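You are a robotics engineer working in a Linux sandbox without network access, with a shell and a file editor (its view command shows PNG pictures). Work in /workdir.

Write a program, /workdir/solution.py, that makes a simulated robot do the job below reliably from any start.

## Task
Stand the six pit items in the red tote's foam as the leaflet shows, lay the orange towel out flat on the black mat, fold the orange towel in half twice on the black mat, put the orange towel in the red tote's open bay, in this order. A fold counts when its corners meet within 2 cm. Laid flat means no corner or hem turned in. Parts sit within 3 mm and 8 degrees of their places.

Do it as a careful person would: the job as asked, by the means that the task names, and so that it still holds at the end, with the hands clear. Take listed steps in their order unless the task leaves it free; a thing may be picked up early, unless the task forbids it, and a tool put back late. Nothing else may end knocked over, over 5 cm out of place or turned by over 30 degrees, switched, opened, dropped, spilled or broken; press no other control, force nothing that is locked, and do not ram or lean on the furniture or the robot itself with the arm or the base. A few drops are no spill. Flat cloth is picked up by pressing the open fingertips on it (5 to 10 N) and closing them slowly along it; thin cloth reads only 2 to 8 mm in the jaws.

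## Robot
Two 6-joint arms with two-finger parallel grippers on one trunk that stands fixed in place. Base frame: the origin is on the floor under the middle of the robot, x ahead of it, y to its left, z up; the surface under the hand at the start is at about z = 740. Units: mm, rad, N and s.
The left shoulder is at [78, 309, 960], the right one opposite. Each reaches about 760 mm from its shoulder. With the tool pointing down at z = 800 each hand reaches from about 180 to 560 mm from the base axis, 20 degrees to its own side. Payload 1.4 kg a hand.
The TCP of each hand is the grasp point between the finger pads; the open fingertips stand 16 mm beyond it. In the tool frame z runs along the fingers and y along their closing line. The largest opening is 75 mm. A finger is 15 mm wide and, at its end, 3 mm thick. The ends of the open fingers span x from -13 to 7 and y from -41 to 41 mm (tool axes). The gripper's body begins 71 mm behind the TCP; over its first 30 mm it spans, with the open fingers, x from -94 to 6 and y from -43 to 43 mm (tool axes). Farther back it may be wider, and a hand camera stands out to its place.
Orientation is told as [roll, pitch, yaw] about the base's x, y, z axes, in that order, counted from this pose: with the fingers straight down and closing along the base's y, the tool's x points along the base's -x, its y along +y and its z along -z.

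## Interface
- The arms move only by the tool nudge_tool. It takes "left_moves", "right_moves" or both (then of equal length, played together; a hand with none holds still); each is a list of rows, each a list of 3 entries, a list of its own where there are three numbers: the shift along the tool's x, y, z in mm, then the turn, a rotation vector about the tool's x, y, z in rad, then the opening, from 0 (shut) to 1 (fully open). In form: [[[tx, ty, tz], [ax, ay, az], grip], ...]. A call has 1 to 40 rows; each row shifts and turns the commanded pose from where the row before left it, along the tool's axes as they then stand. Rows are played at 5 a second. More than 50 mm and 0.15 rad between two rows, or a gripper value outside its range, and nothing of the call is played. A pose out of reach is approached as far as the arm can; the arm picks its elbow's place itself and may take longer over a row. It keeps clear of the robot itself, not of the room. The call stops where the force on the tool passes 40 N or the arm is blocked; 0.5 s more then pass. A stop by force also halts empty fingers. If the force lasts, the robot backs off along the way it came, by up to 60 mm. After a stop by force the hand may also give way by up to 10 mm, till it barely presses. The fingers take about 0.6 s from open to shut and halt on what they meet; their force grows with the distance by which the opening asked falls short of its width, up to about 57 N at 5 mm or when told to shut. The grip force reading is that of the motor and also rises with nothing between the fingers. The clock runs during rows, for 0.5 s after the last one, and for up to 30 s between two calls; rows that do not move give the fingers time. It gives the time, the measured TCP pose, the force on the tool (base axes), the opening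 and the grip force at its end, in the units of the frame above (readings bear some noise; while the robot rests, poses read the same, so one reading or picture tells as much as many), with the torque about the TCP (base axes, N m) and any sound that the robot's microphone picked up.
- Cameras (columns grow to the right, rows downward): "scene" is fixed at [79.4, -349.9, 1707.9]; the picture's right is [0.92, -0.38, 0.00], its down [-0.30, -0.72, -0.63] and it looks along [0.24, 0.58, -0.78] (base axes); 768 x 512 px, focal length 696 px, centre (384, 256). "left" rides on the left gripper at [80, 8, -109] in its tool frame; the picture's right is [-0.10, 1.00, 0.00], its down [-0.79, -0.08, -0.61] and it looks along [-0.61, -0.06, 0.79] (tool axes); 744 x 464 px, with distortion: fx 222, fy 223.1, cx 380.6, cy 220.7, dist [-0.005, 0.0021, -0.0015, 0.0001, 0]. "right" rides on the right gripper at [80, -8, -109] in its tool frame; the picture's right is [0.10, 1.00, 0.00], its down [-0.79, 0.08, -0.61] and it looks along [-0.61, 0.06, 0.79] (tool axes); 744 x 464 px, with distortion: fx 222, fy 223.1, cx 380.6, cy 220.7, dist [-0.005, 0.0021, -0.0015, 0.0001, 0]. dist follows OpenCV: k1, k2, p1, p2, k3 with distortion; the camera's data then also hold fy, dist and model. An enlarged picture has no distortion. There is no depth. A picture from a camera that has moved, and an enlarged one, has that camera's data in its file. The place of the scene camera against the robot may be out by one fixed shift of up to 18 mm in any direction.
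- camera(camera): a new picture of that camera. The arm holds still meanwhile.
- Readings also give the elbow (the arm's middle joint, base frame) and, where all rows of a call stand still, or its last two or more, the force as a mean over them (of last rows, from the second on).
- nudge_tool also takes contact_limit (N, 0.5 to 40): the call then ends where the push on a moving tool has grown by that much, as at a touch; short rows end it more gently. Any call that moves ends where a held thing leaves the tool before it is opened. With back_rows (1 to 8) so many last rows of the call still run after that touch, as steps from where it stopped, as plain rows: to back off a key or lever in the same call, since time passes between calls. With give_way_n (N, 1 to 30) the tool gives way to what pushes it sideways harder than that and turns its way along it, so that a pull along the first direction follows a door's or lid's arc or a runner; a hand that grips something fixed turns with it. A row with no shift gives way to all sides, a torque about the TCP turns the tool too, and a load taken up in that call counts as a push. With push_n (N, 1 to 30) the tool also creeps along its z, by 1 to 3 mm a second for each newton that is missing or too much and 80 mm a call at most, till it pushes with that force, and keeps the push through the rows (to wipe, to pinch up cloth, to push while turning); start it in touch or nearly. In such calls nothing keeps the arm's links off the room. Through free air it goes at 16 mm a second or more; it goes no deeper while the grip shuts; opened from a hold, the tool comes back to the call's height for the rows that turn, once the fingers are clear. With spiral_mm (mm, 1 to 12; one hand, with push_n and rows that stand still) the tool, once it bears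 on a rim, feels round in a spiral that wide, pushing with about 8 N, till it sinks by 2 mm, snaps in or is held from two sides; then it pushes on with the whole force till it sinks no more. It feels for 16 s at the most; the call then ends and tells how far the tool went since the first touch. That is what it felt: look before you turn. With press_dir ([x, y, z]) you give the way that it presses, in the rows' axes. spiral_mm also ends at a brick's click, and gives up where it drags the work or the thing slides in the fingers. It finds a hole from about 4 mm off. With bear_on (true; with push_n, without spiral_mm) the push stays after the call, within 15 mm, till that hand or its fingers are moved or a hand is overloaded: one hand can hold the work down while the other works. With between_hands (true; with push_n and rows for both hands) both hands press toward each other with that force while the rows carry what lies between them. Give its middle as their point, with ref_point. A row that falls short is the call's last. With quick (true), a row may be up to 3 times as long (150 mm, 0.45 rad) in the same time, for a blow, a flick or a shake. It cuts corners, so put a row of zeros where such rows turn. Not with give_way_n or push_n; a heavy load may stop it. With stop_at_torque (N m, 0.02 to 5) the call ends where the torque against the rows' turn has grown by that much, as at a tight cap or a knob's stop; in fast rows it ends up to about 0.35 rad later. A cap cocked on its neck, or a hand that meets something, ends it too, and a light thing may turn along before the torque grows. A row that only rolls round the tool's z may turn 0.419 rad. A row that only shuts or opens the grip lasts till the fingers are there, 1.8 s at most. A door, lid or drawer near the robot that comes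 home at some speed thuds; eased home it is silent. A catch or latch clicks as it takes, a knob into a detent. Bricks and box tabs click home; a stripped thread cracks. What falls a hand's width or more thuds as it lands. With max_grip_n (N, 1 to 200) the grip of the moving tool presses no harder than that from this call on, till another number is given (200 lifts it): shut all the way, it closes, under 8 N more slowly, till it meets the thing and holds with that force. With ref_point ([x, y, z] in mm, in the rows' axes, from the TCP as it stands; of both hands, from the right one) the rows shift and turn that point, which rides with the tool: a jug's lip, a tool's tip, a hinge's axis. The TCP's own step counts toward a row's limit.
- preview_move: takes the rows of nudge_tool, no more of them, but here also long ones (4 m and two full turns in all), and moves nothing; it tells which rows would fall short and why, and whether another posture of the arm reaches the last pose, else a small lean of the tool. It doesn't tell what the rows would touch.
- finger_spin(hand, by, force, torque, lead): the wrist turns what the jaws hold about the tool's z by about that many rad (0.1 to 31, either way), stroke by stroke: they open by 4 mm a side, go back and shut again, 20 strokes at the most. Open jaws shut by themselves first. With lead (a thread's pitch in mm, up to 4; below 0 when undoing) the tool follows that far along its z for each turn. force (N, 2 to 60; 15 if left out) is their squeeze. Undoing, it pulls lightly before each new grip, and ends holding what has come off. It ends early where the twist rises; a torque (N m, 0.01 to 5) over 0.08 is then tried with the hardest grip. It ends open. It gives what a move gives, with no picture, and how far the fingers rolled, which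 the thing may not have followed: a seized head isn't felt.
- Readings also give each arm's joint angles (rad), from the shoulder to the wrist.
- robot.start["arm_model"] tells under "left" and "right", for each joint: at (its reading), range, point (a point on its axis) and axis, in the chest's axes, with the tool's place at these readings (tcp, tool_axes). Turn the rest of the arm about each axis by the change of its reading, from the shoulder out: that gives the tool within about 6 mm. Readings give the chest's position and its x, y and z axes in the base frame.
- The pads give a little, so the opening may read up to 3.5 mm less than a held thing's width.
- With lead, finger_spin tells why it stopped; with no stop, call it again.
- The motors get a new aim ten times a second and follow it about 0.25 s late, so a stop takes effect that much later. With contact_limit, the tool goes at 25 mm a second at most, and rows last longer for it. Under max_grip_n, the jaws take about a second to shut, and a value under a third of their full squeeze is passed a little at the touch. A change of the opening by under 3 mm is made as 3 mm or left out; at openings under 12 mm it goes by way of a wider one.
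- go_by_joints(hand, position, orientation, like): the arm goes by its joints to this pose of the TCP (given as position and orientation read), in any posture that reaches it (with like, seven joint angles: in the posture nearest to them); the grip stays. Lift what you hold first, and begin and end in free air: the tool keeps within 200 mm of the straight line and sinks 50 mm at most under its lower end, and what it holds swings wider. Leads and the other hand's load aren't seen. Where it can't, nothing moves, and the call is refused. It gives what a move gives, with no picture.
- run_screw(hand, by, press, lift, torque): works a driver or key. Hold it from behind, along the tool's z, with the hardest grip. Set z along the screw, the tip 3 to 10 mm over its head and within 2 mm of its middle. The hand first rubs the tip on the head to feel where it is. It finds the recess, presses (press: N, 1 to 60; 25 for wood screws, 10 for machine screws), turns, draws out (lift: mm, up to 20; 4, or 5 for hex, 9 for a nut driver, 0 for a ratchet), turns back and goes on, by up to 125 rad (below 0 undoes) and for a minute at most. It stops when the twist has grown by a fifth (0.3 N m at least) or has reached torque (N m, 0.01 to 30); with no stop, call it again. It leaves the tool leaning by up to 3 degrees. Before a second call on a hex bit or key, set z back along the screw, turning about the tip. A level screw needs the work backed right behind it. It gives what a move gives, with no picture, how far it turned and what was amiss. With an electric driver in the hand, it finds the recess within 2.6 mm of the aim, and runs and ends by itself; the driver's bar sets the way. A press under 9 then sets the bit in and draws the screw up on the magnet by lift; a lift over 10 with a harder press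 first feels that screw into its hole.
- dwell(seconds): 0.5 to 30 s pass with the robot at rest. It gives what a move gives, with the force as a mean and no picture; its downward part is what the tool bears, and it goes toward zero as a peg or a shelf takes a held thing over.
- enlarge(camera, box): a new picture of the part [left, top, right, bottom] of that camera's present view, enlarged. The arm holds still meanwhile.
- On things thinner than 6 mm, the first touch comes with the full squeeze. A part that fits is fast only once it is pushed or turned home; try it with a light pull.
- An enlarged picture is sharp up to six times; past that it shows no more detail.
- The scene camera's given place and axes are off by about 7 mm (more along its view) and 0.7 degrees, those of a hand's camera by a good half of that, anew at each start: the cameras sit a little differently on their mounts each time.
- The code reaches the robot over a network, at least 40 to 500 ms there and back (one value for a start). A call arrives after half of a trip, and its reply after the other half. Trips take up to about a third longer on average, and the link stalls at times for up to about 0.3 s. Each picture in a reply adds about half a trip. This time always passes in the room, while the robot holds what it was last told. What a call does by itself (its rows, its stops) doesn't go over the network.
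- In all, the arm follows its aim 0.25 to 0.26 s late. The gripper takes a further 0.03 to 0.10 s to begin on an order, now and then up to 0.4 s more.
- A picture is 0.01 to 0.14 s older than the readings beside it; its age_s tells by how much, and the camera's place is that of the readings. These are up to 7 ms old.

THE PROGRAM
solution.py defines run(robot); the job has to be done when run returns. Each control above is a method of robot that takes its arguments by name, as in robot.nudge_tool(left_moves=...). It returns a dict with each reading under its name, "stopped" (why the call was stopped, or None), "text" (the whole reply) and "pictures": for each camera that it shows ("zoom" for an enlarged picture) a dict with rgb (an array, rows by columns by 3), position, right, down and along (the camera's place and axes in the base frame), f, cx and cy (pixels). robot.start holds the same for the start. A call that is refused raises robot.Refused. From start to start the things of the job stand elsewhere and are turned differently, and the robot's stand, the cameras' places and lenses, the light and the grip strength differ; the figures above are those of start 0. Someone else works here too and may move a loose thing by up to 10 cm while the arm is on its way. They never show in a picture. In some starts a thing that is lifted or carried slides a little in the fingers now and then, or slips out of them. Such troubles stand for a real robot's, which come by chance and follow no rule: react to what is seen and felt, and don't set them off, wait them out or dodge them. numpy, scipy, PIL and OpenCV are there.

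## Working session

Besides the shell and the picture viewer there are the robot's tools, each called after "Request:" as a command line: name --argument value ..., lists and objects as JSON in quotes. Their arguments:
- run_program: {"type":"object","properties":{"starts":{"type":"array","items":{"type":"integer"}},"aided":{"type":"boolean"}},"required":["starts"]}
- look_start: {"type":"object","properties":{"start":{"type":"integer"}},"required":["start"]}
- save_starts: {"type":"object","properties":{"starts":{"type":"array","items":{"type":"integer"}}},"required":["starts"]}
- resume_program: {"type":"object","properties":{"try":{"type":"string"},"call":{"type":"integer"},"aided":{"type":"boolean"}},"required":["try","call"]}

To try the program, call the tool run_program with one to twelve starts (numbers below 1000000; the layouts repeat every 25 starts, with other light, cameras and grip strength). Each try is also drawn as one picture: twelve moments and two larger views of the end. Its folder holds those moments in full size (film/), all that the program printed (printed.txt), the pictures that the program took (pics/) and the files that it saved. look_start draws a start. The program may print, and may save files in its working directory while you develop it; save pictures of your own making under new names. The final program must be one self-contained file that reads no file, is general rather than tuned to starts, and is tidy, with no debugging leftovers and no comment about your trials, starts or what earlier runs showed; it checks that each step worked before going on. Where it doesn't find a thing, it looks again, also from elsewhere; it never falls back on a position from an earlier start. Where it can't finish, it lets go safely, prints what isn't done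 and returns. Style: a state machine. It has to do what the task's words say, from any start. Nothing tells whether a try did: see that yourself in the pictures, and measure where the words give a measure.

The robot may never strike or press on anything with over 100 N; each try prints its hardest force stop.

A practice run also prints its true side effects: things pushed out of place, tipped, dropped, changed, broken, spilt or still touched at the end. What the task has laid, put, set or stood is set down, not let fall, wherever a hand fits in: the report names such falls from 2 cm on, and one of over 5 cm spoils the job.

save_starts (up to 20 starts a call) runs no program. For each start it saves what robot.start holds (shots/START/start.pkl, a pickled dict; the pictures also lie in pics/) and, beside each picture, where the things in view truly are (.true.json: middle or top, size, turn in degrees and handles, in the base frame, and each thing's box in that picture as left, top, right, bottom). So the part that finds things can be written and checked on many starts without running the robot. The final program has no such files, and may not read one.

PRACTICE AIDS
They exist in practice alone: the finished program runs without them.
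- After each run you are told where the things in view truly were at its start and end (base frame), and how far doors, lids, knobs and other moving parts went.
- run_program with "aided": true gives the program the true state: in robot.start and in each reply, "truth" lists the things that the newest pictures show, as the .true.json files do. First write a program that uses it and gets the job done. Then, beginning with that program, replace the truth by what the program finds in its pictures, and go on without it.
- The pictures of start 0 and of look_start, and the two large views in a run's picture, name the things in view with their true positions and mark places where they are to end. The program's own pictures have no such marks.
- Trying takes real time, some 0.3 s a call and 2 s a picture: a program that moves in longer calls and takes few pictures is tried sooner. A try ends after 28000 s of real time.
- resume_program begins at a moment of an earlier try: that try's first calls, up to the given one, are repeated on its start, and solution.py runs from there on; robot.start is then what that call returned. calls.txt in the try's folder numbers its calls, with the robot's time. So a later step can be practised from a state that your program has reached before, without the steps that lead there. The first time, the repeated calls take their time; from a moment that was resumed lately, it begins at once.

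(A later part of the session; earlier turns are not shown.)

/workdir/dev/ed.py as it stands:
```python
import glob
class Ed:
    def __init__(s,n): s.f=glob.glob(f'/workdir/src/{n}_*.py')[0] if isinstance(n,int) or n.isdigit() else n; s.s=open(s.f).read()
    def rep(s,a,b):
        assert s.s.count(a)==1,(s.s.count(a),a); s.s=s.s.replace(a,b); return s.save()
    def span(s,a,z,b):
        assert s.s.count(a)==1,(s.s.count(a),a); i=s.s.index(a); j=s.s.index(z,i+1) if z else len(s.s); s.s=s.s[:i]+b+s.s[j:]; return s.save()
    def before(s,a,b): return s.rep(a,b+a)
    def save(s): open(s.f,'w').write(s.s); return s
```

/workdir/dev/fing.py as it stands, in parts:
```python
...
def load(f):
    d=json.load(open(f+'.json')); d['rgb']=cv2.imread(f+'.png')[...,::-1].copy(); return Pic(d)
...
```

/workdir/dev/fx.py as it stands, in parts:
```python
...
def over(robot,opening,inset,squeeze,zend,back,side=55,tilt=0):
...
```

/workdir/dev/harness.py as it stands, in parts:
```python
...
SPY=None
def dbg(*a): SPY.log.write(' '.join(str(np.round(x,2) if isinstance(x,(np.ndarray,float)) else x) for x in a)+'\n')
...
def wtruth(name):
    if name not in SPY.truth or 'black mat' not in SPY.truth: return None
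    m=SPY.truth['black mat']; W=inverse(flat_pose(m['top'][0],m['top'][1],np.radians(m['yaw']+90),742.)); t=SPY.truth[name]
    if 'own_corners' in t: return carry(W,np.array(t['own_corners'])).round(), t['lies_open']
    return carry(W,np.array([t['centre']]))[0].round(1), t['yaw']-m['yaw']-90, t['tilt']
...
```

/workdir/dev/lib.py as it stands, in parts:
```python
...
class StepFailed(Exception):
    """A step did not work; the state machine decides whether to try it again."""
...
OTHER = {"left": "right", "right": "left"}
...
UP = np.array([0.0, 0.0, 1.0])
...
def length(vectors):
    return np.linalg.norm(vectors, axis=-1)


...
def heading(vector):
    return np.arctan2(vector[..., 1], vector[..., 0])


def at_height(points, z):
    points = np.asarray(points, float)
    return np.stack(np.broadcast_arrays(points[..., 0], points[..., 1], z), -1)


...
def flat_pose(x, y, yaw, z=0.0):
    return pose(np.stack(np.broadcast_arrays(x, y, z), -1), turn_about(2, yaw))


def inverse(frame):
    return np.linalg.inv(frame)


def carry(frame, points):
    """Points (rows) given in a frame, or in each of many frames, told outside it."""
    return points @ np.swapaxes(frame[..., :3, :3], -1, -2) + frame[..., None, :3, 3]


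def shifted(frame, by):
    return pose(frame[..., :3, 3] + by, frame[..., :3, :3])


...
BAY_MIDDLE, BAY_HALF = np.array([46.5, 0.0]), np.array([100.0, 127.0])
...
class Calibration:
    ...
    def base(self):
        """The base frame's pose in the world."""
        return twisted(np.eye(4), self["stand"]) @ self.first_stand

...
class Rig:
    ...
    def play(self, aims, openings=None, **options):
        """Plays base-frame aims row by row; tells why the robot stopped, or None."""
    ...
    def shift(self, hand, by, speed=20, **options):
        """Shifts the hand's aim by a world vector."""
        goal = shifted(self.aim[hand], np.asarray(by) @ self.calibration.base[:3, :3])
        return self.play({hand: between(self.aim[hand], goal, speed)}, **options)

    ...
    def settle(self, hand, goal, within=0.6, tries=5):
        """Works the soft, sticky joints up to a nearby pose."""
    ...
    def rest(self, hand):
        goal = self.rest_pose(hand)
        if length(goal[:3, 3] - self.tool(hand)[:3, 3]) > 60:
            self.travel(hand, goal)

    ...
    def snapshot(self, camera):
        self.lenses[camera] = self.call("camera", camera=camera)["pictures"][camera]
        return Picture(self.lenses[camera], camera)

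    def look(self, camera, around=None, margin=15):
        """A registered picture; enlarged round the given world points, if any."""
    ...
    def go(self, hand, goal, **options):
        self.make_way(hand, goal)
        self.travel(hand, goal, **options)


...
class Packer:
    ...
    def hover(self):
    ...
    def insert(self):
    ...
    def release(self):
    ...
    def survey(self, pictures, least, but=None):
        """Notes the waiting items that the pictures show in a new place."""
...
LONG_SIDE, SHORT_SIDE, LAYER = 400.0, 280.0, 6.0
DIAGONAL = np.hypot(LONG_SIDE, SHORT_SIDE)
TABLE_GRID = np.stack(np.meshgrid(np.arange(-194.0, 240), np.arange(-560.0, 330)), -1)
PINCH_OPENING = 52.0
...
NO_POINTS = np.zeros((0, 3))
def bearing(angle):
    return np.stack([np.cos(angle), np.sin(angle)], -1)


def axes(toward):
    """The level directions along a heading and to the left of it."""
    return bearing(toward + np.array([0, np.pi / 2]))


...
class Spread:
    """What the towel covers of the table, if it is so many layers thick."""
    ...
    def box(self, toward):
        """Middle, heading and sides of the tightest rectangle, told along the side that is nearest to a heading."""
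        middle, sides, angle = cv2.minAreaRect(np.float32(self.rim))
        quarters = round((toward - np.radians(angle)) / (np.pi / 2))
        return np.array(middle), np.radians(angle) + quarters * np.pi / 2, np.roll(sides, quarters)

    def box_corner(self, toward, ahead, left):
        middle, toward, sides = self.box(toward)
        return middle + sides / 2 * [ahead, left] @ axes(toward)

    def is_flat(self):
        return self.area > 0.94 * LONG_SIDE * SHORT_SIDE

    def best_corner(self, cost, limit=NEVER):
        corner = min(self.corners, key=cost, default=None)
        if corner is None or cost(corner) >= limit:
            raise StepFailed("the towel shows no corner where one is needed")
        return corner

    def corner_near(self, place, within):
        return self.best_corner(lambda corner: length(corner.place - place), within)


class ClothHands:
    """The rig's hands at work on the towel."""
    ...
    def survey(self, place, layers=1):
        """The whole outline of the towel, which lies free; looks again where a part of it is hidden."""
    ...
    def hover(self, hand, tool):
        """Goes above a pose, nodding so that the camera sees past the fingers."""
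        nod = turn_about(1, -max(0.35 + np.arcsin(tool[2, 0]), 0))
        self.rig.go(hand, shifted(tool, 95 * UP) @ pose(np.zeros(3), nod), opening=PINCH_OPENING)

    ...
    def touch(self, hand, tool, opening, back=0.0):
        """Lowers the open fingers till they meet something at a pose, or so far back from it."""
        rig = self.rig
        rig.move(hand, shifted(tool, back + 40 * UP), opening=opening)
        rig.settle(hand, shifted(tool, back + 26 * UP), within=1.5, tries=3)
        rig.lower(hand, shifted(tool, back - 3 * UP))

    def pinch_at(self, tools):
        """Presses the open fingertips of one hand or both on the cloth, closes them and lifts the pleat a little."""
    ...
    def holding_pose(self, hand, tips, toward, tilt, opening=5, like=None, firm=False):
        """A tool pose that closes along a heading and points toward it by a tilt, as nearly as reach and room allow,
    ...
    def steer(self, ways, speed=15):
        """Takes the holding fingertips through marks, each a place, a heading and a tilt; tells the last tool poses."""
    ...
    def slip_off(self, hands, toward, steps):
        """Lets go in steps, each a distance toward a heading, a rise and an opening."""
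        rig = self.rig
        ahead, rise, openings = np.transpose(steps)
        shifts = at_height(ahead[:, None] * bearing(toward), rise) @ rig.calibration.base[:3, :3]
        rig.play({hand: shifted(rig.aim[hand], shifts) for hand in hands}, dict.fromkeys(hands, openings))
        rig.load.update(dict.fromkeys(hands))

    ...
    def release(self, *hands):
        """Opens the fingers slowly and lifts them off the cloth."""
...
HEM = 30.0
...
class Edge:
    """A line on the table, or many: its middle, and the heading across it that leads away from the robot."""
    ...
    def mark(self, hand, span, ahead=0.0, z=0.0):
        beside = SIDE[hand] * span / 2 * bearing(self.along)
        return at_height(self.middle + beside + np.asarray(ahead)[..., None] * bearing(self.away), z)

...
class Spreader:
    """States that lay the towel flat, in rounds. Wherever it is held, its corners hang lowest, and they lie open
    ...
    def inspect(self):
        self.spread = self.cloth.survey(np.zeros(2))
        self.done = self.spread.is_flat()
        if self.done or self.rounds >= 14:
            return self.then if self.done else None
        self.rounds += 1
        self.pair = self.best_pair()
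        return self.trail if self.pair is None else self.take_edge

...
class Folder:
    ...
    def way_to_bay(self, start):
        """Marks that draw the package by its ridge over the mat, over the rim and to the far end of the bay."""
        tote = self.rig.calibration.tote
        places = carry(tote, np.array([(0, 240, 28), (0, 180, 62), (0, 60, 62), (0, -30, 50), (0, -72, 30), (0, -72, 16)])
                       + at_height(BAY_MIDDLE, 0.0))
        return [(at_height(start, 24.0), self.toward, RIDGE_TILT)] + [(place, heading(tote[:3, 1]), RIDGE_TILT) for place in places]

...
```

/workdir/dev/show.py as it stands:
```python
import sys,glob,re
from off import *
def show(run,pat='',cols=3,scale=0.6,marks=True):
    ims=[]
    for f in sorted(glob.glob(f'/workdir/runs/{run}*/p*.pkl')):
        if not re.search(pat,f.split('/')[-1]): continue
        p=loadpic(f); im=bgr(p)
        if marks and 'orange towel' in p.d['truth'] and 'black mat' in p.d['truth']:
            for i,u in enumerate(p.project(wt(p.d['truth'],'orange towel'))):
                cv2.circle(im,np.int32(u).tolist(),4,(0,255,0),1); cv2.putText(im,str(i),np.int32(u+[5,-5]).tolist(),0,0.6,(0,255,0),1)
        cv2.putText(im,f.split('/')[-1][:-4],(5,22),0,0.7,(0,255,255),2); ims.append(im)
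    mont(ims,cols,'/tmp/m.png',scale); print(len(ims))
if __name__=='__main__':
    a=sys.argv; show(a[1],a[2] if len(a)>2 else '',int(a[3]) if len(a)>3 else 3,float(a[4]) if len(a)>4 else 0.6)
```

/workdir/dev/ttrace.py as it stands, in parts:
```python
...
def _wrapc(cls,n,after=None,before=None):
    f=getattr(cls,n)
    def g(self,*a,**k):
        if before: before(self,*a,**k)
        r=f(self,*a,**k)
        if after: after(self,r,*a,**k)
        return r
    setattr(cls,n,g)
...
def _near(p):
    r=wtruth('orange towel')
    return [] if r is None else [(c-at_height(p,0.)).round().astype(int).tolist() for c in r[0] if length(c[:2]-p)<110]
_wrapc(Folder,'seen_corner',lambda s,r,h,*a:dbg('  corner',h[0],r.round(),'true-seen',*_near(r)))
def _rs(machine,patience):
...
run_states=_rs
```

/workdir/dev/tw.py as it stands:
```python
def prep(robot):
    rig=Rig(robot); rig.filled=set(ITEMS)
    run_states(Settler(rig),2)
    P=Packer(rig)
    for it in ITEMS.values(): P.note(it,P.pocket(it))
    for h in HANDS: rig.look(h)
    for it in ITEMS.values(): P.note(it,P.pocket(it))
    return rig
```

View /tmp/m.png

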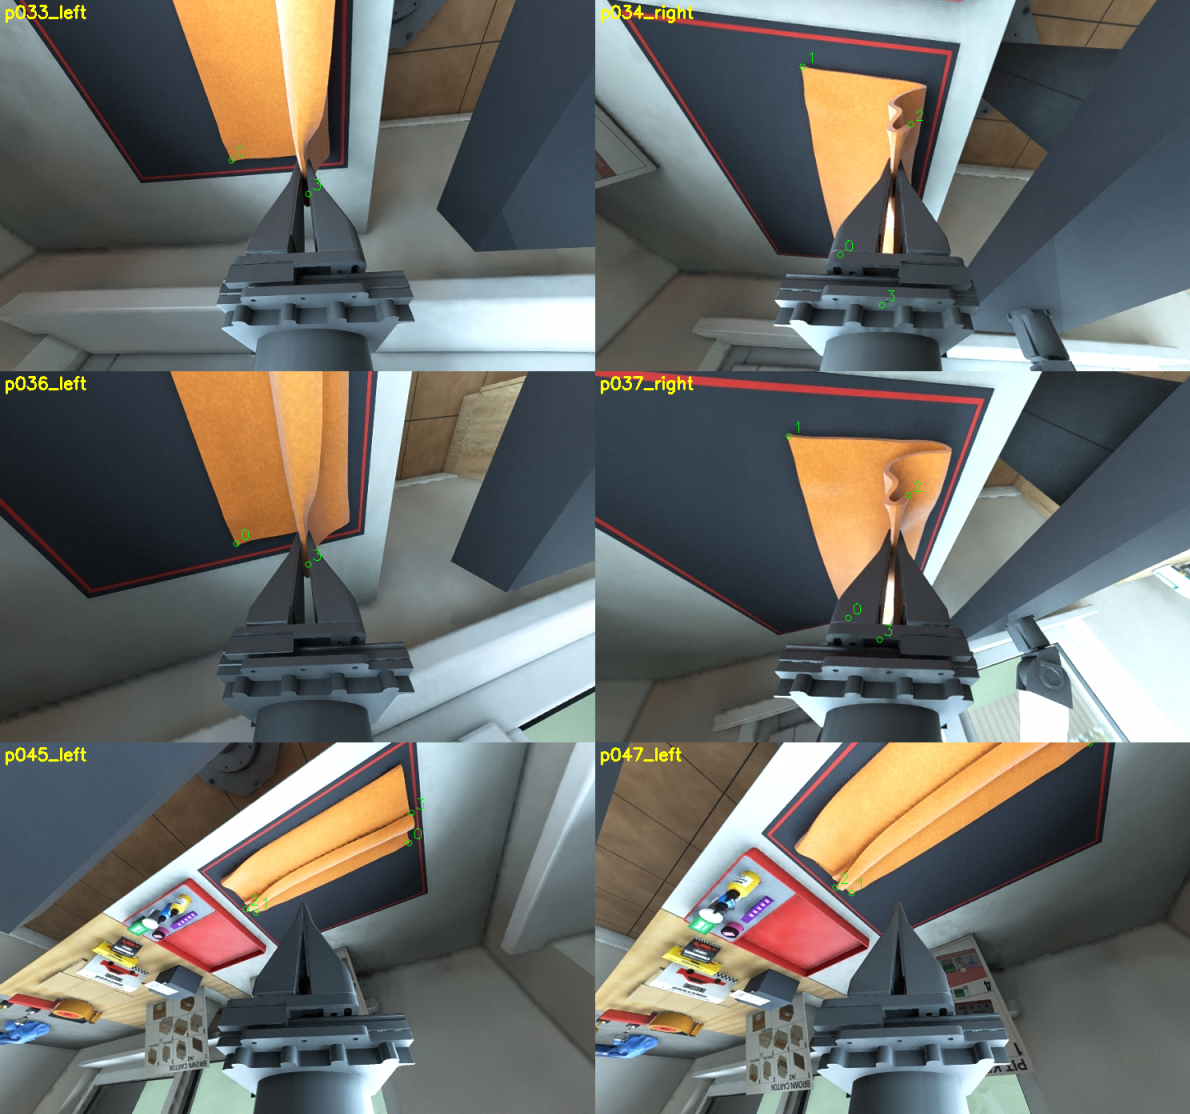

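```bash
cd /workdir/dev; cp ../src/55_folding.py ../old/55_endover.py
cat > ../src/55_folding.py <<'EOF'
# ---------------------------------------------------------------- folding the towel and stowing it

HEM_PINCH = np.array([22.0, 45.0])
HEM_LANDING = np.array([-42.0, 45.0])
DRAPE = ((0, 150), (-20, 110), (-50, 90), (-80, 72), (-120, 62))
DRAPE_TILT = 0.65
ROLL_OUT = ((1, 0, 12), (3, 0, 24), (6, 0, 36), (12, 0, 45), (22, 2, 45), (32, 10, 45), (35, 30, 45), (30, 65, 45))
BACK_OUT = ((3, 3, 18), (6, 6, 26), (9, 9, 34), (12, 12, 42), (0, 14, 42), (-12, 22, 42), (-20, 50, 42), (-20, 80, 42))
RIDGE_OPENING, RIDGE_TILT = 55.0, 0.78
K = [-1, 22]


class Folder:
    """States that fold the flat towel twice and put it in the bay. For the first fold it is lifted by its middle line
    and laid on its side. For the second, one end is pinched against a finger that stands on the mat, and carried over.
    The outer layer then falls short, till the package has hung from its ridge for a moment."""

    def __init__(self, rig):
        self.rig, self.cloth = rig, ClothHands(rig)
        self.spreader = Spreader(rig, self.take_middle)
        self.begin = self.spreader.begin
        self.spread = self.place = self.toward = self.hand = self.mate = None
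        self.folds = 0
        self.evened = self.done = False

    def undone(self):
        steps = ["lay the towel flat", "fold the towel", "fold the towel again", "put the towel in the bay"]
        return steps[self.spreader.done + self.folds + self.done:]

    @property
    def layers(self):
        return 2 ** self.folds

    def check_unmoved(self, hand):
        if not Spread([self.rig.look(hand)], self.layers).is_part_of(self.spread):
            raise StepFailed("the towel has been moved")

    def take_middle(self):
        cloth, tools = self.cloth, {}
        self.spread, self.folds, self.evened = self.spreader.spread, 0, False
        self.place, self.toward, _ = self.spread.box(0.0)
        for hand in HANDS:
            tips = Edge(self.place, self.toward).mark(hand, LONG_SIDE - 2 * HEM)
            tools[hand] = cloth.holding_pose(hand, tips, self.toward, 0, PINCH_OPENING, firm=True)[0]
            cloth.hover(hand, tools[hand])
            self.check_unmoved(hand)
        cloth.pinch_at(tools)
        return self.drape

    def drape(self):
        cloth, span = self.cloth, LONG_SIDE - 2 * HEM
        line = min((Edge(np.array([x, y]), 0.0) for x in (-30, 10, 50, 90) for y in (-20, 0)),
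                   key=lambda line: sum(cloth.holding_pose(hand, line.mark(hand, span, *step), line.away, DRAPE_TILT)[1]
                                        for hand in HANDS for step in (DRAPE[0], DRAPE[-1])))
        cloth.steer({hand: [(Edge(self.place, self.toward).mark(hand, span, 0, 110), self.toward, DRAPE_TILT / 3),
                            (line.mark(hand, span, *DRAPE[0]), line.away, DRAPE_TILT)] for hand in HANDS}, speed=12)
        cloth.steer({hand: [(line.mark(hand, span, *step), line.away, DRAPE_TILT) for step in DRAPE[1:]]
                     for hand in HANDS}, speed=12)
        cloth.release(*HANDS)
        self.place, self.folds = line.middle - 55 * bearing(line.away), 1
        return self.check_folds

    def check_folds(self):
        """A fold whose corners do not meet has a larger outline than it should."""
        self.spread = self.cloth.survey(self.place, self.layers)
        self.place, self.toward, _ = self.spread.box(np.pi / 2)
        if not self.spread.is_neat(self.folds):
            self.folds = 0
            raise StepFailed("the corners of the fold do not meet")
        return self.take_ridge if self.folds == 2 else self.take_end

    def take_end(self):
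        cloth = self.cloth
        corner, self.mate = (self.spread.corner_near(self.spread.box_corner(self.toward, end, -1), 40).place for end in (-1, 1))
        tips, landing = at_height([corner, self.mate] + np.array([HEM_PINCH, HEM_LANDING]) @ axes(self.toward), 0.0)
        options = {hand: cloth.holding_pose(hand, tips, self.toward, 0.175, PINCH_OPENING, firm=True) for hand in HANDS}
        hand = self.hand = min(HANDS, key=lambda hand: options[hand][1]
                               + cloth.holding_pose(hand, landing + 35 * UP, self.toward, -0.44)[1])
        self.rig.rest(OTHER[hand])
        cloth.hover(hand, options[hand][0])
        self.check_unmoved(hand)
        cloth.pinch_at({hand: options[hand][0]})
        return self.carry_over

    def carry_over(self):
        """Brings the held end down on the other one, which is looked at anew on the way, and lets it roll out."""
        rig, cloth, hand = self.rig, self.cloth, self.hand
        cloth.steer({hand: [(at_height(cloth.tips(hand)[:2] + ahead * bearing(self.toward), z), self.toward, tilt)
                            for ahead, z, tilt in ((15, 50, 0), (60, 110, 0), (130, 145, -0.2), (200, 125, -0.4))]})
        for within, short, z in ((90, 25, 70), (25, 0, 33)):
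            self.mate = Spread([rig.look(hand)], self.layers).corner_near(self.mate, within).place
            tips = at_height(self.mate + (HEM_LANDING - [short, 0]) @ axes(self.toward), z)
            tools = cloth.steer({hand: [(tips, self.toward, -0.44)]}, speed=12)
        rig.settle(hand, tools[hand], within=2, tries=2)
        cloth.slip_off([hand], self.toward, ROLL_OUT)
        self.place, self.folds = self.mate + [-95, 65] @ axes(self.toward), 2
        return self.check_folds

    def ridge_pose(self, hand):
        sides = self.spread.box(self.toward)[2]
        tips = at_height(self.place + (K[1] - sides[0] / 2) * bearing(self.toward), RIDGE_OPENING / 2 * np.sin(RIDGE_TILT))
        return self.cloth.holding_pose(hand, tips, self.toward, RIDGE_TILT, RIDGE_OPENING, firm=True)

    def ridge_way(self):
        """Marks for the held ridge: up and down again on the mat or, after that, over the rim to the bay's far end."""
        if self.evened:
            frame = self.rig.calibration.tote @ flat_pose(*BAY_MIDDLE, np.pi / 2)
            steps = (190, 62), (60, 62), (-30, 50), (-72, 30), (-72, 16)
        else:
            frame = flat_pose(10, -170, np.pi / 2)
            steps = (0, 34), (10, 80), (125, 185), (110, 155), (15, 60), (-5, 20)
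        return [(place, heading(frame[:3, 0]), RIDGE_TILT) for place in carry(frame, np.insert(np.array(steps), 1, 0, axis=1))]

    def take_ridge(self):
        """Slides one finger under the bulge of the second fold and raises it against the other."""
        rig, cloth = self.rig, self.cloth
        hand = self.hand = min(HANDS, key=lambda hand: self.ridge_pose(hand)[1] + cloth.holding_pose(hand, *self.ridge_way()[-1])[1])
        tool, back = self.ridge_pose(hand)[0], at_height(-(14 + K[1]) * bearing(self.toward), 0.0)
        rig.rest(OTHER[hand])
        rig.go(hand, shifted(tool, back + 70 * UP), opening=RIDGE_OPENING)
        self.check_unmoved(hand)
        cloth.touch(hand, tool, RIDGE_OPENING, back)
        rig.shift(hand, -1.1 * back, speed=6)
        openings = np.linspace(RIDGE_OPENING, 0, 10)[[*range(1, 10), -1, -1]]
        to_lower_finger = -np.sign(tool[2, 1]) * tool[:3, 1] @ rig.calibration.base[:3, :3]
        rig.play({hand: shifted(rig.aim[hand], (RIDGE_OPENING - openings)[:, None] / 2 * K[0] * to_lower_finger)}, {hand: openings})
        rig.load[hand] = NO_POINTS
        cloth.steer({hand: [(at_height(cloth.tips(hand) + back, 40.0), self.toward, RIDGE_TILT)]})
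        return self.draw_into_bay if self.evened else self.even_out

    def lead_ridge(self):
        marks = self.ridge_way()
        self.cloth.steer({self.hand: marks}, speed=13)
        tips, toward, _ = marks[-1]
        self.cloth.slip_off([self.hand], toward, BACK_OUT)
        self.place = tips[:2] + 75 * bearing(toward)

    def even_out(self):
        self.lead_ridge()
        self.evened = True
        return self.check_folds

    def draw_into_bay(self):
        self.lead_ridge()
        return self.check_bay

    def check_bay(self):
        rig = self.rig
        rig.blocks.pop("towel", None)
        self.spread = self.cloth.survey(self.place, self.layers)
        rim = carry(inverse(rig.calibration.tote), at_height(self.spread.rim, 0.0))[:, :2]
        if (abs(rim - BAY_MIDDLE) > BAY_HALF + 5).any():
            raise StepFailed("the towel is not all in the bay")
        self.done = True
        return None

    def recover(self):
        state = self.spreader.recover()
        return self.check_folds if self.folds else state
EOF
cat > e_.py <<'EOF'
from ed import Ed
e=Ed(45)
e.span("    def is_flat(self):","    def best_corner",'''    def is_neat(self, folds):
        """Whether this is the full rectangle of a towel that is flat, or truly folded so many times."""
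        sides = self.box(0.0)[2]
        least, most = NEAT_SIDES[folds]
        cut = [length(self.rim - self.box_corner(0.0, *end)).min() for end in itertools.product((-1, 1), repeat=2)]
        return (least <= np.sort(sides)).all() and (np.sort(sides) <= most).all() and max(cut) < NEAT_CUT[folds]

    def is_part_of(self, whole):
        """Whether what is seen of this outline runs along another one."""
        seen = self.rim[~self.open_ended][::5]
        return len(seen) > 10 and np.mean(length(seen[:, None] - whole.rim[::3]).min(1) < 13) > 0.7

''')
e.before("DIAGONAL =",'''NEAT_SIDES = (((272, 392), (296, 416)), ((118, 392), (142, 418)), ((122, 180), (152, 208)))
NEAT_CUT = [13, 20, 25]
''')
e=Ed(50); e.rep("self.spread.is_flat()","self.spread.is_neat(0)")
e=Ed('ttrace.py'); e.span("_wrapc(Folder,'seen_corner'","def _rs","""_wrapc(Spread,'corner_near',lambda s,r,*a:dbg('  corner',r.place.round(),'true-seen',*_near(r.place)))
_wrapc(Spread,'is_neat',lambda s,r,f:dbg('  NEAT',f,r,'cut',[int(length(s.rim-s.box_corner(0.,*e)).min()) for e in itertools.product((-1,1),repeat=2)]))
""")
EOF
python3 e_.py
cat > e13.py <<'EOF'
@harness
def run(robot):
    NEAT_CUT[0]=45
    F=Folder(prep(robot)); run_states(F,1); print(F.undone())
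EOF
python3 build.py tw.py ttrace.py e13.py
```

```text
(no output)
```

Request:
resume_program --try "028_start2" --call 372 --aided true

```text
start 2: the program ran to its end; ended at 996 s after 84 calls; force stops 0; side effects: none; picture: runs/051_start2/film.png
truly, at the start (base frame, mm): yellow oil bottle middle [331.0, 49.0, 781.0], turned -98.0 degrees; blue cleaner bottle middle [533.0, 77.0, 778.0], turned 140.0 degrees; clear wheel tube middle [435.0, 94.0, 766.0], turned -50.0 degrees; green battery tin middle [536.0, 157.0, 759.0], turned -40.0 degrees; purple step gauge middle [372.0, 60.0, 756.0], turned -88.0 degrees; pink grease pot middle [284.0, -58.0, 759.0], turned 54.0 degrees; orange towel middle [460.0, 268.0, 768.0], its own corners [[373.0, 310.0, 745.0], [477.0, 198.0, 745.0], [396.0, 250.0, 769.0], [551.0, 367.0, 746.0]], 22% lying open; black mat top [435.0, 160.0, 742.0], turned -90.0 degrees; red tote's open bay top [471.0, -230.0, 744.0], turned -90.0 degrees; red tote middle [425.0, -230.0, 754.0], turned -90.0 degrees
truly, at the end (base frame, mm): yellow oil bottle middle [303.0, -137.0, 793.0], turned -127.0 degrees; blue cleaner bottle middle [303.0, -187.0, 790.0], turned 108.0 degrees; clear wheel tube middle [302.0, -241.0, 778.0], turned -66.0 degrees; green battery tin middle [303.0, -307.0, 771.0], turned 90.0 degrees; purple step gauge middle [345.0, -194.0, 768.0], turned -90.0 degrees; pink grease pot middle [344.0, -288.0, 771.0], turned 54.0 degrees; orange towel middle [476.0, -213.0, 756.0], its own corners [[552.0, -114.0, 756.0], [550.0, -129.0, 763.0], [554.0, -160.0, 766.0], [547.0, -115.0, 747.0]], 27% lying open; black mat top [435.0, 160.0, 742.0], turned -90.0 degrees; red tote's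 open bay top [469.0, -229.0, 744.0], turned -90.0 degrees; red tote middle [423.0, -228.0, 754.0], turned -90.0 degrees; black motor box middle [340.0, -470.0, 758.0], turned 7.0 degrees; shipping label middle [508.0, -505.0, 815.0], turned -90.0 degrees; yellow wheel box middle [348.0, -545.0, 755.0], turned -4.0 degrees; label feeder middle [546.0, -505.0, 777.0], turned -90.0 degrees
real 223 s
```

```bash
cd /workdir/dev; ./T 051 | tail -n +5; python3 show.py 051 'p0[2-9]' 3 0.55
```

```text
STATE inspect call 7 real 15
 BOX 0.95 [-27 1] [406 288] (-165,-196 a86 b4) (-158,206 a87 b0) (120,161 a74 b1) (105,-190 a103 b1)
TOWEL [[110,166,5],[108,-191,3],[-165,-193,3],[-156,206,3]] 0.99
 NEAT 0 True cut [14,7,17,39]
STATE take_middle call 13 real 23
 PINCH left [-22 171] closing 178.0 lean -0.0 width 4.0 tips [-24 169 21]
 PINCH right [ -32 -169] closing 178.0 lean -0.0 width 4.0 tips [ -33 -174 10]
STATE drape call 28 real 61
 steered l [ 90 170 150] [ 84 172 151] f[ 0.48 0.01 -0.88] w3.7 r [ 90 -170 150] [ 82 -168 156] f[ 0.49 0.02 -0.87] w3.7
 steered l [-30 170 62] [-25 168 66] f[ 0.51 0 -0.86] w3.7 r [ -30 -170 62] [ -32 -169 61] f[ 0.59 0.01 -0.81] w3.7
TOWEL before release [[73,199,10],[67,-198,6],[52,-200,3],[67,196,3]] 0.46
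 swept l [-30 169 161] [-27 168 161] lean 24 w48.4 r [ -30 -171 161] [ -31 -172 162] lean 24 w47.7
STATE check_folds call 33 real 91
 BOX 0.46 [10 -1] [404 140] (-67,-202 a70 b3) (-42,199 a93 b1) (73,200 a94 b1) (65,-194 a104 b1)
TOWEL [[73,199,11],[68,-197,6],[52,-200,3],[67,196,3]] 0.52
 GAP survey pairs [[16,3,3],[6,3,8]] at [ 52 -200 3]
 NEAT 1 True cut [1,9,14,13]
STATE take_end call 36 real 96
 corner [ 65 -194] true-seen [3,-3,6] [-13,-6,3]
 corner [ 73 200] true-seen [0,-1,11] [-6,-4,3]
 PINCH left [ 21 -171] closing 88.0 lean 18.0 width 7.3 tips [ 19 -166 11]
STATE carry_over call 44 real 111
 steered l [ 26 34 125] [ 25 34 121] f[-0.02 -0.39 -0.92] w6.8
 corner [ 76 191] true-seen [0,0,11] [-7,-3,3]
 steered l [ 29 126 70] [ 29 124 71] f[-0.01 -0.42 -0.91] w6.8
 corner [ 76 191] true-seen [0,0,11] [-13,-96,70] [-22,-88,59] [-7,-3,3]
 steered l [ 30 151 33] [ 30 148 35] f[-0.01 -0.43 -0.9 ] w6.8
STATE check_folds call 51 real 137
 BOX 0.22 [11 93] [194 135] (-57,2 a93 b4) (-50,189 a94 b1) (78,191 a80 b3) (80,6 a103 b3)
TOWEL [[75,191,11],[79,190,20],[64,176,24],[69,188,3]] 0.27
 GAP survey 20 [[6,3,8],[10,2,17],[-5,-12,21]] at [ 69 188 3]
 NEAT 2 True cut [7,6,8,2]
STATE take_ridge call 53 real 140
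 steered r [ 5 4 40] [ 9 11 56] f[ 0.02 0.73 -0.68] w8.6
STATE even_out call 63 real 157
 steered r [ 10 -175 20] [ 13 -170 34] f[ 0.01 0.71 -0.7 ] w8.4
STATE check_folds call 66 real 180
 BOX 0.23 [ -9 -113] [207 140] (-88,-191 a102 b1) (-51,-4 a102 b0) (69,-36 a92 b2) (46,-207 a127 b1)
TOWEL [[76,-35,12],[70,-36,20],[55,-45,23],[69,-40,3]] 0.27
 GAP survey 23 [[7,5,9],[1,4,17],[-14,-5,20]] at [ 69 -40 3]
 NEAT 2 True cut [16,15,14,18]
STATE take_ridge call 69 real 185
 steered r [ -25 -207 40] [ -26 -203 39] f[-0.04 0.71 -0.71] w7.9
STATE draw_into_bay call 80 real 204
 steered r [ 34 -462 16] [ 35 -457 22] f[ 0 0.53 -0.85] w7.7
STATE check_bay call 82 real 220
 BOX 0.26 [ 48 -373] [217 156] (-35,-460 a97 b6) (-10,-262 a118 b1) (111,-271 a89 b0) (127,-298 a73 b3) (133,-321 a121 b4) (121,-364 a93 b1) (99,-488 a94 b4)
TOWEL [[117,-274,14],[115,-289,21],[119,-320,24],[112,-275,5]] 0.27
 GAP survey 46 [[5,1,9],[3,-14,16],[7,-45,19]] at [ 112 -275 5]
10
```

View /tmp/m.png

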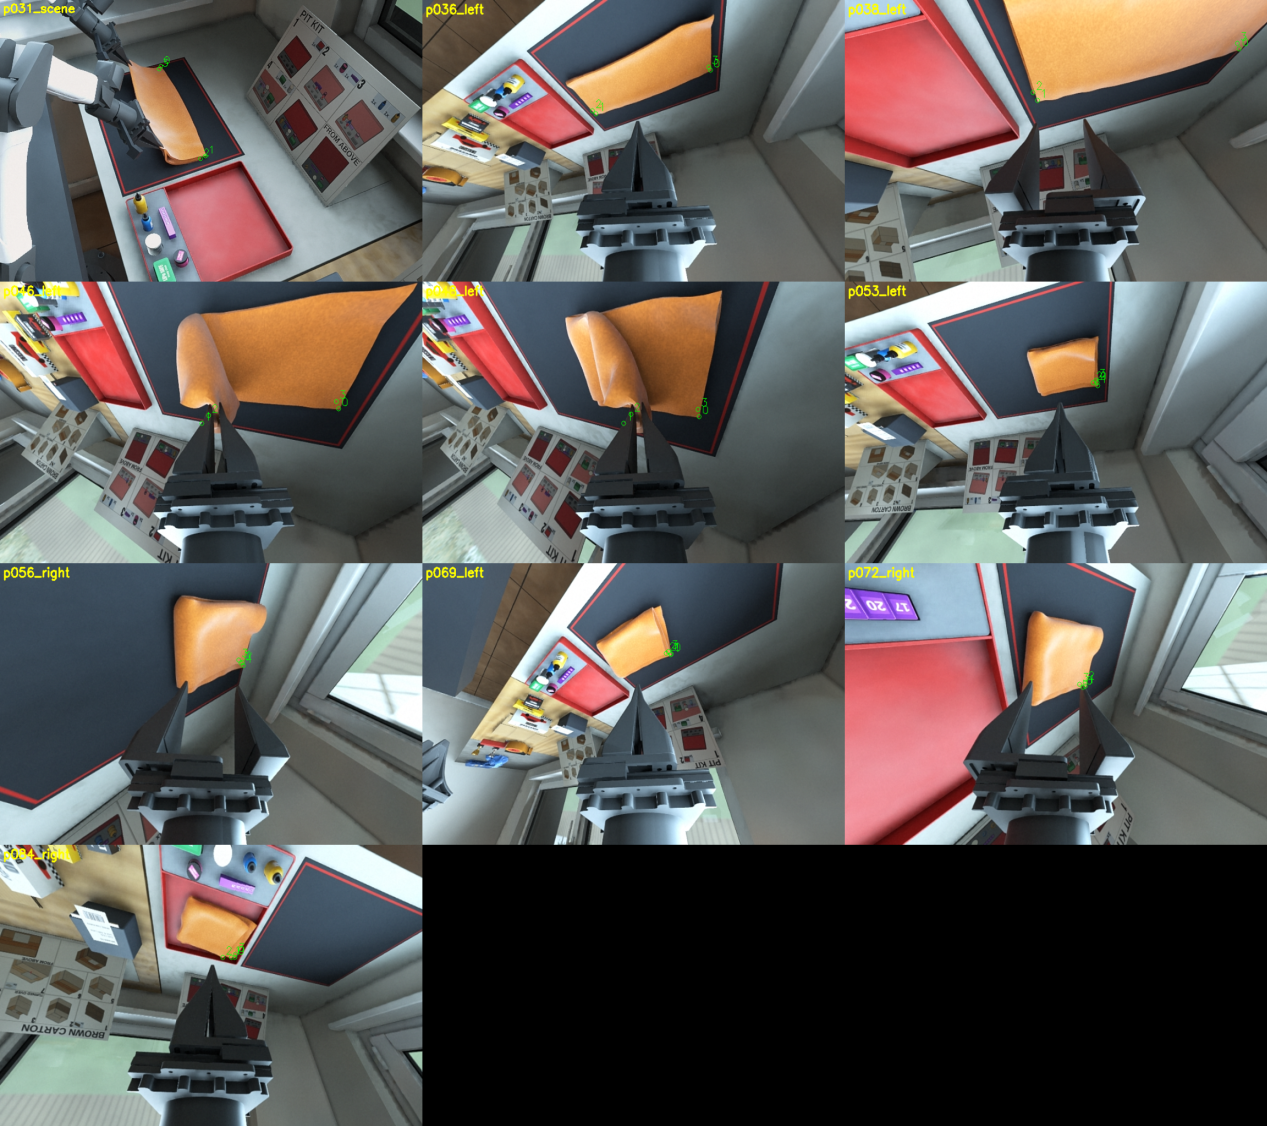

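```bash
cd /workdir/dev; cp fx.py ../old/fx_old.py
cat > fx.py <<'EOF'
ORDER=[]
def stack(rig,tag):
    rig.snapshot('scene'); c=wtruth('orange towel')[0]
    if not ORDER: ORDER[:]=np.argsort(c[:,2])
    c=c[ORDER]; dbg('  STACK',tag,'along',c[1:,1]-c[0,1],'side',c[1:,0]-c[0,0],'z',c[:,2],'at',c[0,:2],'call',SPY.n); return c
def stepwise(split=True):
    _wrapc(ClothHands,'touch',lambda s,r,h,*a:stack(s.rig,f'touched {s.tips(h).round()}'))
    _wrapc(Rig,'shift',lambda s,r,h,*a,**k:(stack(s,f'shifted {ClothHands(s).tips(h).round()}'),s.look(h)))
    _wrapc(ClothHands,'slip_off',lambda s,r,h,*a:stack(s.rig,'released'),before=lambda s,h,*a:s.rig.look(h[0]))
    f=ClothHands.steer
    def steer(s,ways,speed=15):
        stack(s.rig,'before steer'); s.rig.look(list(ways)[0])
        for i in range(len(list(ways.values())[0])):
            r=f(s,{h:w[i:i+1] for h,w in ways.items()},speed); stack(s.rig,'')
        return r
    ClothHands.steer=steer
def package(robot,place,evened):
    F=Folder(prep(robot)); F.folds,F.evened,F.place=2,evened,np.array(place,float); F.begin=F.check_folds; return F
EOF
./X "F=package(robot,(-9,-113),True); stepwise(); run_states(F,1)"
```

```text
(no output)
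```

Request:
resume_program --try "051_start2" --call 441 --aided true

```text
start 2: the program ran to its end; ended at 1029 s after 46 calls; force stops 0; side effects: none; picture: runs/052_start2/film.png
truly, at the start (base frame, mm): yellow oil bottle middle [331.0, 49.0, 781.0], turned -98.0 degrees; blue cleaner bottle middle [533.0, 77.0, 778.0], turned 140.0 degrees; clear wheel tube middle [435.0, 94.0, 766.0], turned -50.0 degrees; green battery tin middle [536.0, 157.0, 759.0], turned -40.0 degrees; purple step gauge middle [372.0, 60.0, 756.0], turned -88.0 degrees; pink grease pot middle [284.0, -58.0, 759.0], turned 54.0 degrees; orange towel middle [460.0, 268.0, 768.0], its own corners [[373.0, 310.0, 745.0], [477.0, 198.0, 745.0], [396.0, 250.0, 769.0], [551.0, 367.0, 746.0]], 22% lying open; black mat top [435.0, 160.0, 742.0], turned -90.0 degrees; red tote's open bay top [471.0, -230.0, 744.0], turned -90.0 degrees; red tote middle [425.0, -230.0, 754.0], turned -90.0 degrees
truly, at the end (base frame, mm): yellow oil bottle middle [303.0, -137.0, 793.0], turned -127.0 degrees; blue cleaner bottle middle [303.0, -187.0, 790.0], turned 108.0 degrees; clear wheel tube middle [302.0, -241.0, 778.0], turned -66.0 degrees; green battery tin middle [303.0, -307.0, 771.0], turned 90.0 degrees; purple step gauge middle [345.0, -194.0, 768.0], turned -90.0 degrees; pink grease pot middle [344.0, -288.0, 771.0], turned 54.0 degrees; orange towel middle [474.0, -216.0, 757.0], its own corners [[557.0, -127.0, 756.0], [554.0, -139.0, 763.0], [552.0, -164.0, 767.0], [552.0, -117.0, 747.0]], 27% lying open; black mat top [435.0, 160.0, 742.0], turned -90.0 degrees; red tote's open bay top [469.0, -229.0, 744.0], turned -90.0 degrees; red tote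 middle [423.0, -228.0, 754.0], turned -90.0 degrees; shipping label middle [508.0, -505.0, 815.0], turned -90.0 degrees; pit kit leaflet middle [797.0, -78.0, 873.0], turned -89.0 degrees; label feeder middle [546.0, -505.0, 777.0], turned -90.0 degrees; black motor box middle [340.0, -470.0, 758.0], turned 7.0 degrees; yellow wheel box middle [348.0, -545.0, 755.0], turned -4.0 degrees
real 125 s
```

```bash
cd /workdir/dev; ./T 052 | tail -n +5; python3 show.py 052 'p0[1-9]' 3 0.55
```

```text
 BOX 0.22 [ -11 -113] [206 137] (-88,-192 a95 b2) (-51,-5 a103 b0) (69,-37 a87 b1) (46,-210 a120 b1) (31,-223 a119 b3)
TOWEL [[76,-35,12],[70,-36,20],[55,-45,23],[69,-40,3]] 0.27
 GAP survey 23 [[7,5,9],[1,4,17],[-14,-5,20]] at [ 69 -40 3]
 NEAT 2 True cut [15,13,11,17]
STATE take_ridge call 11 real 21
 STACK touched [ -22 -223 42] along [ 5 4 -5] side [ 7 1 -14] z [ 3 12 20 23] at [ 69 -40] call 19
 STACK shifted [ -13 -189 31] along [ 6 5 -5] side [ 6 1 -14] z [ 3 12 20 23] at [ 69 -40] call 21
 STACK before steer along [ 6 5 -5] side [ 7 1 -14] z [ 3 12 20 23] at [ 69 -32] call 24
 steered r [ -24 -208 40] [ -32 -205 33] f[-0.04 0.71 -0.7 ] w8.8
 STACK along [ 5 1 -17] side [ 7 0 -14] z [ 3 12 20 22] at [ 67 -52] call 27
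STATE draw_into_bay call 27 real 57
 STACK before steer along [ 5 1 -17] side [ 7 0 -14] z [ 3 12 20 22] at [ 67 -52] call 28
 steered r [ 35 -199 62] [ 26 -196 63] f[-0.01 0.71 -0.71] w8.8
 STACK along [ 7 1 -22] side [5 0 3] z [ 3 12 20 23] at [ 78 -42] call 31
 steered r [ 34 -329 62] [ 28 -327 60] f[-0.01 0.7 -0.71] w8.8
 STACK along [ 0 -11 -35] side [4 2 0] z [ 3 12 18 22] at [ 113 -163] call 33
 steered r [ 34 -419 50] [ 28 -416 51] f[-0.01 0.71 -0.71] w8.8
 STACK along [-12 -19 -37] side [ 6 2 -1] z [36 34 34 28] at [ 117 -256] call 35
 steered r [ 34 -461 30] [ 28 -455 32] f[-0.01 0.63 -0.78] w8.8
 STACK along [-10 -23 -47] side [ 5 2 -1] z [ 5 14 21 25] at [ 118 -276] call 37
 steered r [ 34 -461 16] [ 28 -456 23] f[-0.01 0.56 -0.83] w8.6
 STACK along [ -9 -22 -46] side [5 3 0] z [ 5 14 21 25] at [ 117 -278] call 39
 STACK released along [-10 -22 -47] side [5 2 0] z [ 5 14 21 25] at [ 117 -277] call 42
STATE check_bay call 42 real 118
 BOX 0.25 [ 42 -373] [210 145] (-37,-461 a108 b4) (-8,-265 a94 b1) (120,-295 a126 b2) (83,-489 a106 b3)
TOWEL [[122,-287,14],[119,-299,21],[117,-324,25],[117,-277,5]] 0.27
 GAP survey 47 [[5,-10,9],[2,-22,16],[0,-47,20]] at [ 117 -277 5]
8
```

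View /tmp/m.png

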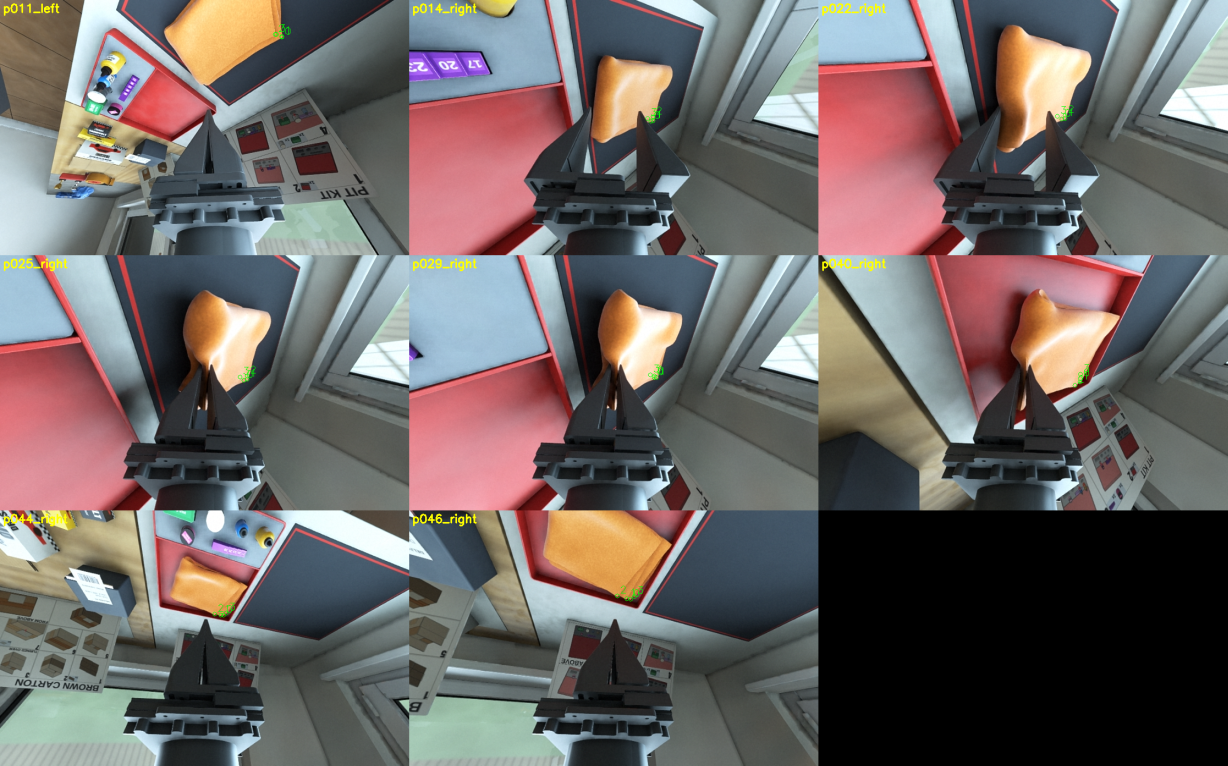

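```bash
cd /workdir/dev; cp ../src/55_folding.py ../old/55_evening.py
cat > e_.py <<'EOF'
from ed import Ed
e=Ed(55)
e.rep("for ahead, z, tilt in ((15, 50, 0), (60, 110, 0), (130, 145, -0.2), (200, 125, -0.4))]})","for ahead, z, tilt in ARC]})")
e.before("DRAPE =","ARC = [(15, 50, 0), (60, 120, 0), (150, 210, 0), (240, 270, -0.2), (240, 200, -0.3), (230, 140, -0.4)]\n")
e.rep("self.spread, self.folds, self.evened = self.spreader.spread, 0, False","self.spread, self.folds = self.spreader.spread, 0")
e.rep("self.evened = self.done = False","self.done = False")
e.span("    def ridge_way","    def take_ridge",'''    def way_to_bay(self):
        """Marks that draw the package by its ridge over the rim and to the far end of the bay."""
        bay = self.rig.calibration.tote @ flat_pose(*BAY_MIDDLE, np.pi / 2)
        places = carry(bay, np.array([(240, 0, 34), (180, 0, 62), (60, 0, 62), (-30, 0, 50), (-72, 0, 30), (-72, 0, 16)]))
        return [(place, heading(bay[:3, 0]), RIDGE_TILT) for place in places]

''')
e.rep("self.ridge_way()[-1]","self.way_to_bay()[-1]")
e.span("        return self.draw_into_bay if","    def check_bay",'''        return self.draw_into_bay

    def draw_into_bay(self):
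        self.cloth.steer({self.hand: self.way_to_bay()[:1]})
        self.rig.look(self.hand)
        marks = self.way_to_bay()
        self.cloth.steer({self.hand: marks[1:]})
        tips, toward, _ = marks[-1]
        self.cloth.slip_off([self.hand], toward, BACK_OUT)
        self.place = tips[:2] + 75 * bearing(toward)
        return self.check_bay

''')
e.rep("K = [-1, 22]","K = [1, 12]")
EOF
python3 e_.py
cat >> fx.py <<'EOF'
def strip(robot,place,order=(3,0,1,2)):
    ORDER[:]=order
    F=Folder(prep(robot)); F.folds,F.place=1,np.array(place,float); F.begin=F.check_folds; return F
EOF
./X "F=strip(robot,(10,0)); stepwise(); run_states(F,1)"
```

```text
(no output)
```

Request:
resume_program --try "051_start2" --call 408 --aided true

```text
start 2: the program ran to its end; ended at 963 s after 51 calls; force stops 0; side effects: none; picture: runs/053_start2/film.png
truly, at the start (base frame, mm): yellow oil bottle middle [331.0, 49.0, 781.0], turned -98.0 degrees; blue cleaner bottle middle [533.0, 77.0, 778.0], turned 140.0 degrees; clear wheel tube middle [435.0, 94.0, 766.0], turned -50.0 degrees; green battery tin middle [536.0, 157.0, 759.0], turned -40.0 degrees; purple step gauge middle [372.0, 60.0, 756.0], turned -88.0 degrees; pink grease pot middle [284.0, -58.0, 759.0], turned 54.0 degrees; orange towel middle [460.0, 268.0, 768.0], its own corners [[373.0, 310.0, 745.0], [477.0, 198.0, 745.0], [396.0, 250.0, 769.0], [551.0, 367.0, 746.0]], 22% lying open; black mat top [435.0, 160.0, 742.0], turned -90.0 degrees; red tote's open bay top [471.0, -230.0, 744.0], turned -90.0 degrees; red tote middle [425.0, -230.0, 754.0], turned -90.0 degrees
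truly, at the end (base frame, mm): yellow oil bottle middle [303.0, -137.0, 793.0], turned -127.0 degrees; blue cleaner bottle middle [303.0, -187.0, 790.0], turned 108.0 degrees; clear wheel tube middle [302.0, -241.0, 778.0], turned -66.0 degrees; green battery tin middle [303.0, -307.0, 771.0], turned 90.0 degrees; purple step gauge middle [345.0, -194.0, 768.0], turned -90.0 degrees; pink grease pot middle [344.0, -288.0, 771.0], turned 54.0 degrees; orange towel middle [453.0, 268.0, 759.0], its own corners [[510.0, 354.0, 753.0], [509.0, 368.0, 764.0], [493.0, 347.0, 777.0], [504.0, 351.0, 745.0]], 25% lying open; black mat top [435.0, 160.0, 742.0], turned -90.0 degrees; red tote's open bay top [469.0, -229.0, 744.0], turned -90.0 degrees; black motor box middle [340.0, -470.0, 758.0], turned 7.0 degrees; yellow wheel box middle [348.0, -545.0, 755.0], turned -4.0 degrees; red tote middle [423.0, -229.0, 754.0], turned -90.0 degrees; shipping label middle [508.0, -505.0, 815.0], turned -90.0 degrees; white shell box middle [395.0, -630.0, 774.0], turned 0.0 degrees; label feeder middle [546.0, -505.0, 777.0], turned -90.0 degrees; pit kit leaflet middle [797.0, -78.0, 873.0], turned -89.0 degrees
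Setback: the corners of the fold do not meet.
real 148 s
```

```bash
cd /workdir/dev; ./T 053 | tail -n +5
```

```text
 BOX 0.46 [11 -1] [404 138] (-66,-200 a71 b1) (-40,198 a96 b1) (74,200 a92 b2) (64,-194 a105 b0)
TOWEL [[73,199,11],[68,-197,6],[52,-200,3],[67,196,3]] 0.52
 GAP survey pairs [[16,3,3],[6,3,8]] at [ 52 -200 3]
 NEAT 1 True cut [1,11,14,12]
STATE take_end call 9 real 18
 corner [ 64 -194] true-seen [4,-3,6] [-12,-6,3]
 corner [ 74 200] true-seen [-1,-1,11] [-7,-4,3]
 STACK touched [ 22 -173 6] along [ 3 -393 -396] side [ 6 2 -15] z [ 3 11 6 3] at [ 67 196] call 17
 PINCH left [ 20 -171] closing 88.0 lean 18.0 width 8.6 tips [ 28 -169 9]
STATE carry_over call 20 real 50
 STACK before steer along [ 3 -385 -369] side [ 6 -4 -12] z [ 3 11 21 7] at [ 69 190] call 21
 steered l [ 28 -154 50] [ 27 -153 46] f[ 0.2 -0.01 -0.98] w8.6
 STACK along [ 3 -367 -353] side [ 6 -3 -13] z [ 3 11 55 40] at [ 69 190] call 24
 steered l [ 30 -109 120] [ 30 -108 116] f[ 0.2 -0.01 -0.98] w8.6
 STACK along [ 3 -321 -308] side [ 6 0 -10] z [ 3 11 125 110] at [ 69 190] call 26
 steered l [ 33 -19 210] [ 35 -18 206] f[ 0.3 -0.01 -0.95] w8.6
 STACK along [ 4 -232 -219] side [ 6 5 -5] z [ 3 12 220 203] at [ 69 190] call 28
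 steered l [ 36 71 270] [ 36 74 266] f[ 0.29 -0.2 -0.94] w8.6
 STACK along [ 3 -138 -128] side [ 6 7 -3] z [ 3 12 280 262] at [ 69 191] call 30
 steered l [ 36 71 200] [ 37 73 204] f[ 0.2 -0.3 -0.93] w8.6
 STACK along [ 3 -139 -130] side [ 6 9 -3] z [ 3 12 215 199] at [ 69 191] call 32
 steered l [ 36 61 140] [ 36 63 144] f[ 0.1 -0.39 -0.92] w8.6
 STACK along [ 3 -151 -143] side [ 6 9 -4] z [ 3 12 152 137] at [ 69 191] call 34
 corner [ 75 194] true-seen [0,0,12] [-6,-3,3]
 STACK before steer along [ 3 -151 -143] side [ 6 9 -4] z [ 3 12 152 137] at [ 69 191] call 36
 steered l [ 28 129 70] [ 30 128 73] f[ 0.1 -0.43 -0.9 ] w8.6
 STACK along [ 3 -82 -75] side [ 6 3 -9] z [ 3 12 81 66] at [ 69 191] call 39
 corner [ 76 193] true-seen [-1,1,12] [-4,-84,81] [-16,-77,66] [-7,-2,3]
 STACK before steer along [ 3 -82 -75] side [ 6 3 -9] z [ 3 12 81 66] at [ 69 191] call 41
 steered l [ 30 153 33] [ 30 152 35] f[ 0.09 -0.43 -0.9 ] w8.6
 STACK along [ 3 -58 -51] side [ 6 4 -9] z [ 3 12 43 28] at [ 69 191] call 44
 STACK released along [ 3 17 -4] side [ 6 5 -11] z [ 3 11 22 35] at [ 69 191] call 47
STATE check_folds call 47 real 142
 BOX 0.21 [ 19 102] [196 156] (-54,52 a115 b2) (-53,191 a81 b1) (74,208 a78 b3) (105,68 a127 b3) (75,7 a111 b3)
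TOWEL [[75,194,11],[74,208,22],[58,187,35],[69,191,3]] 0.25
 GAP survey 26 [[6,3,8],[5,17,19],[-11,-4,32]] at [ 69 191 3]
 NEAT 2 False cut [47,16,24,12]
Setback: the corners of the fold do not meet.
```

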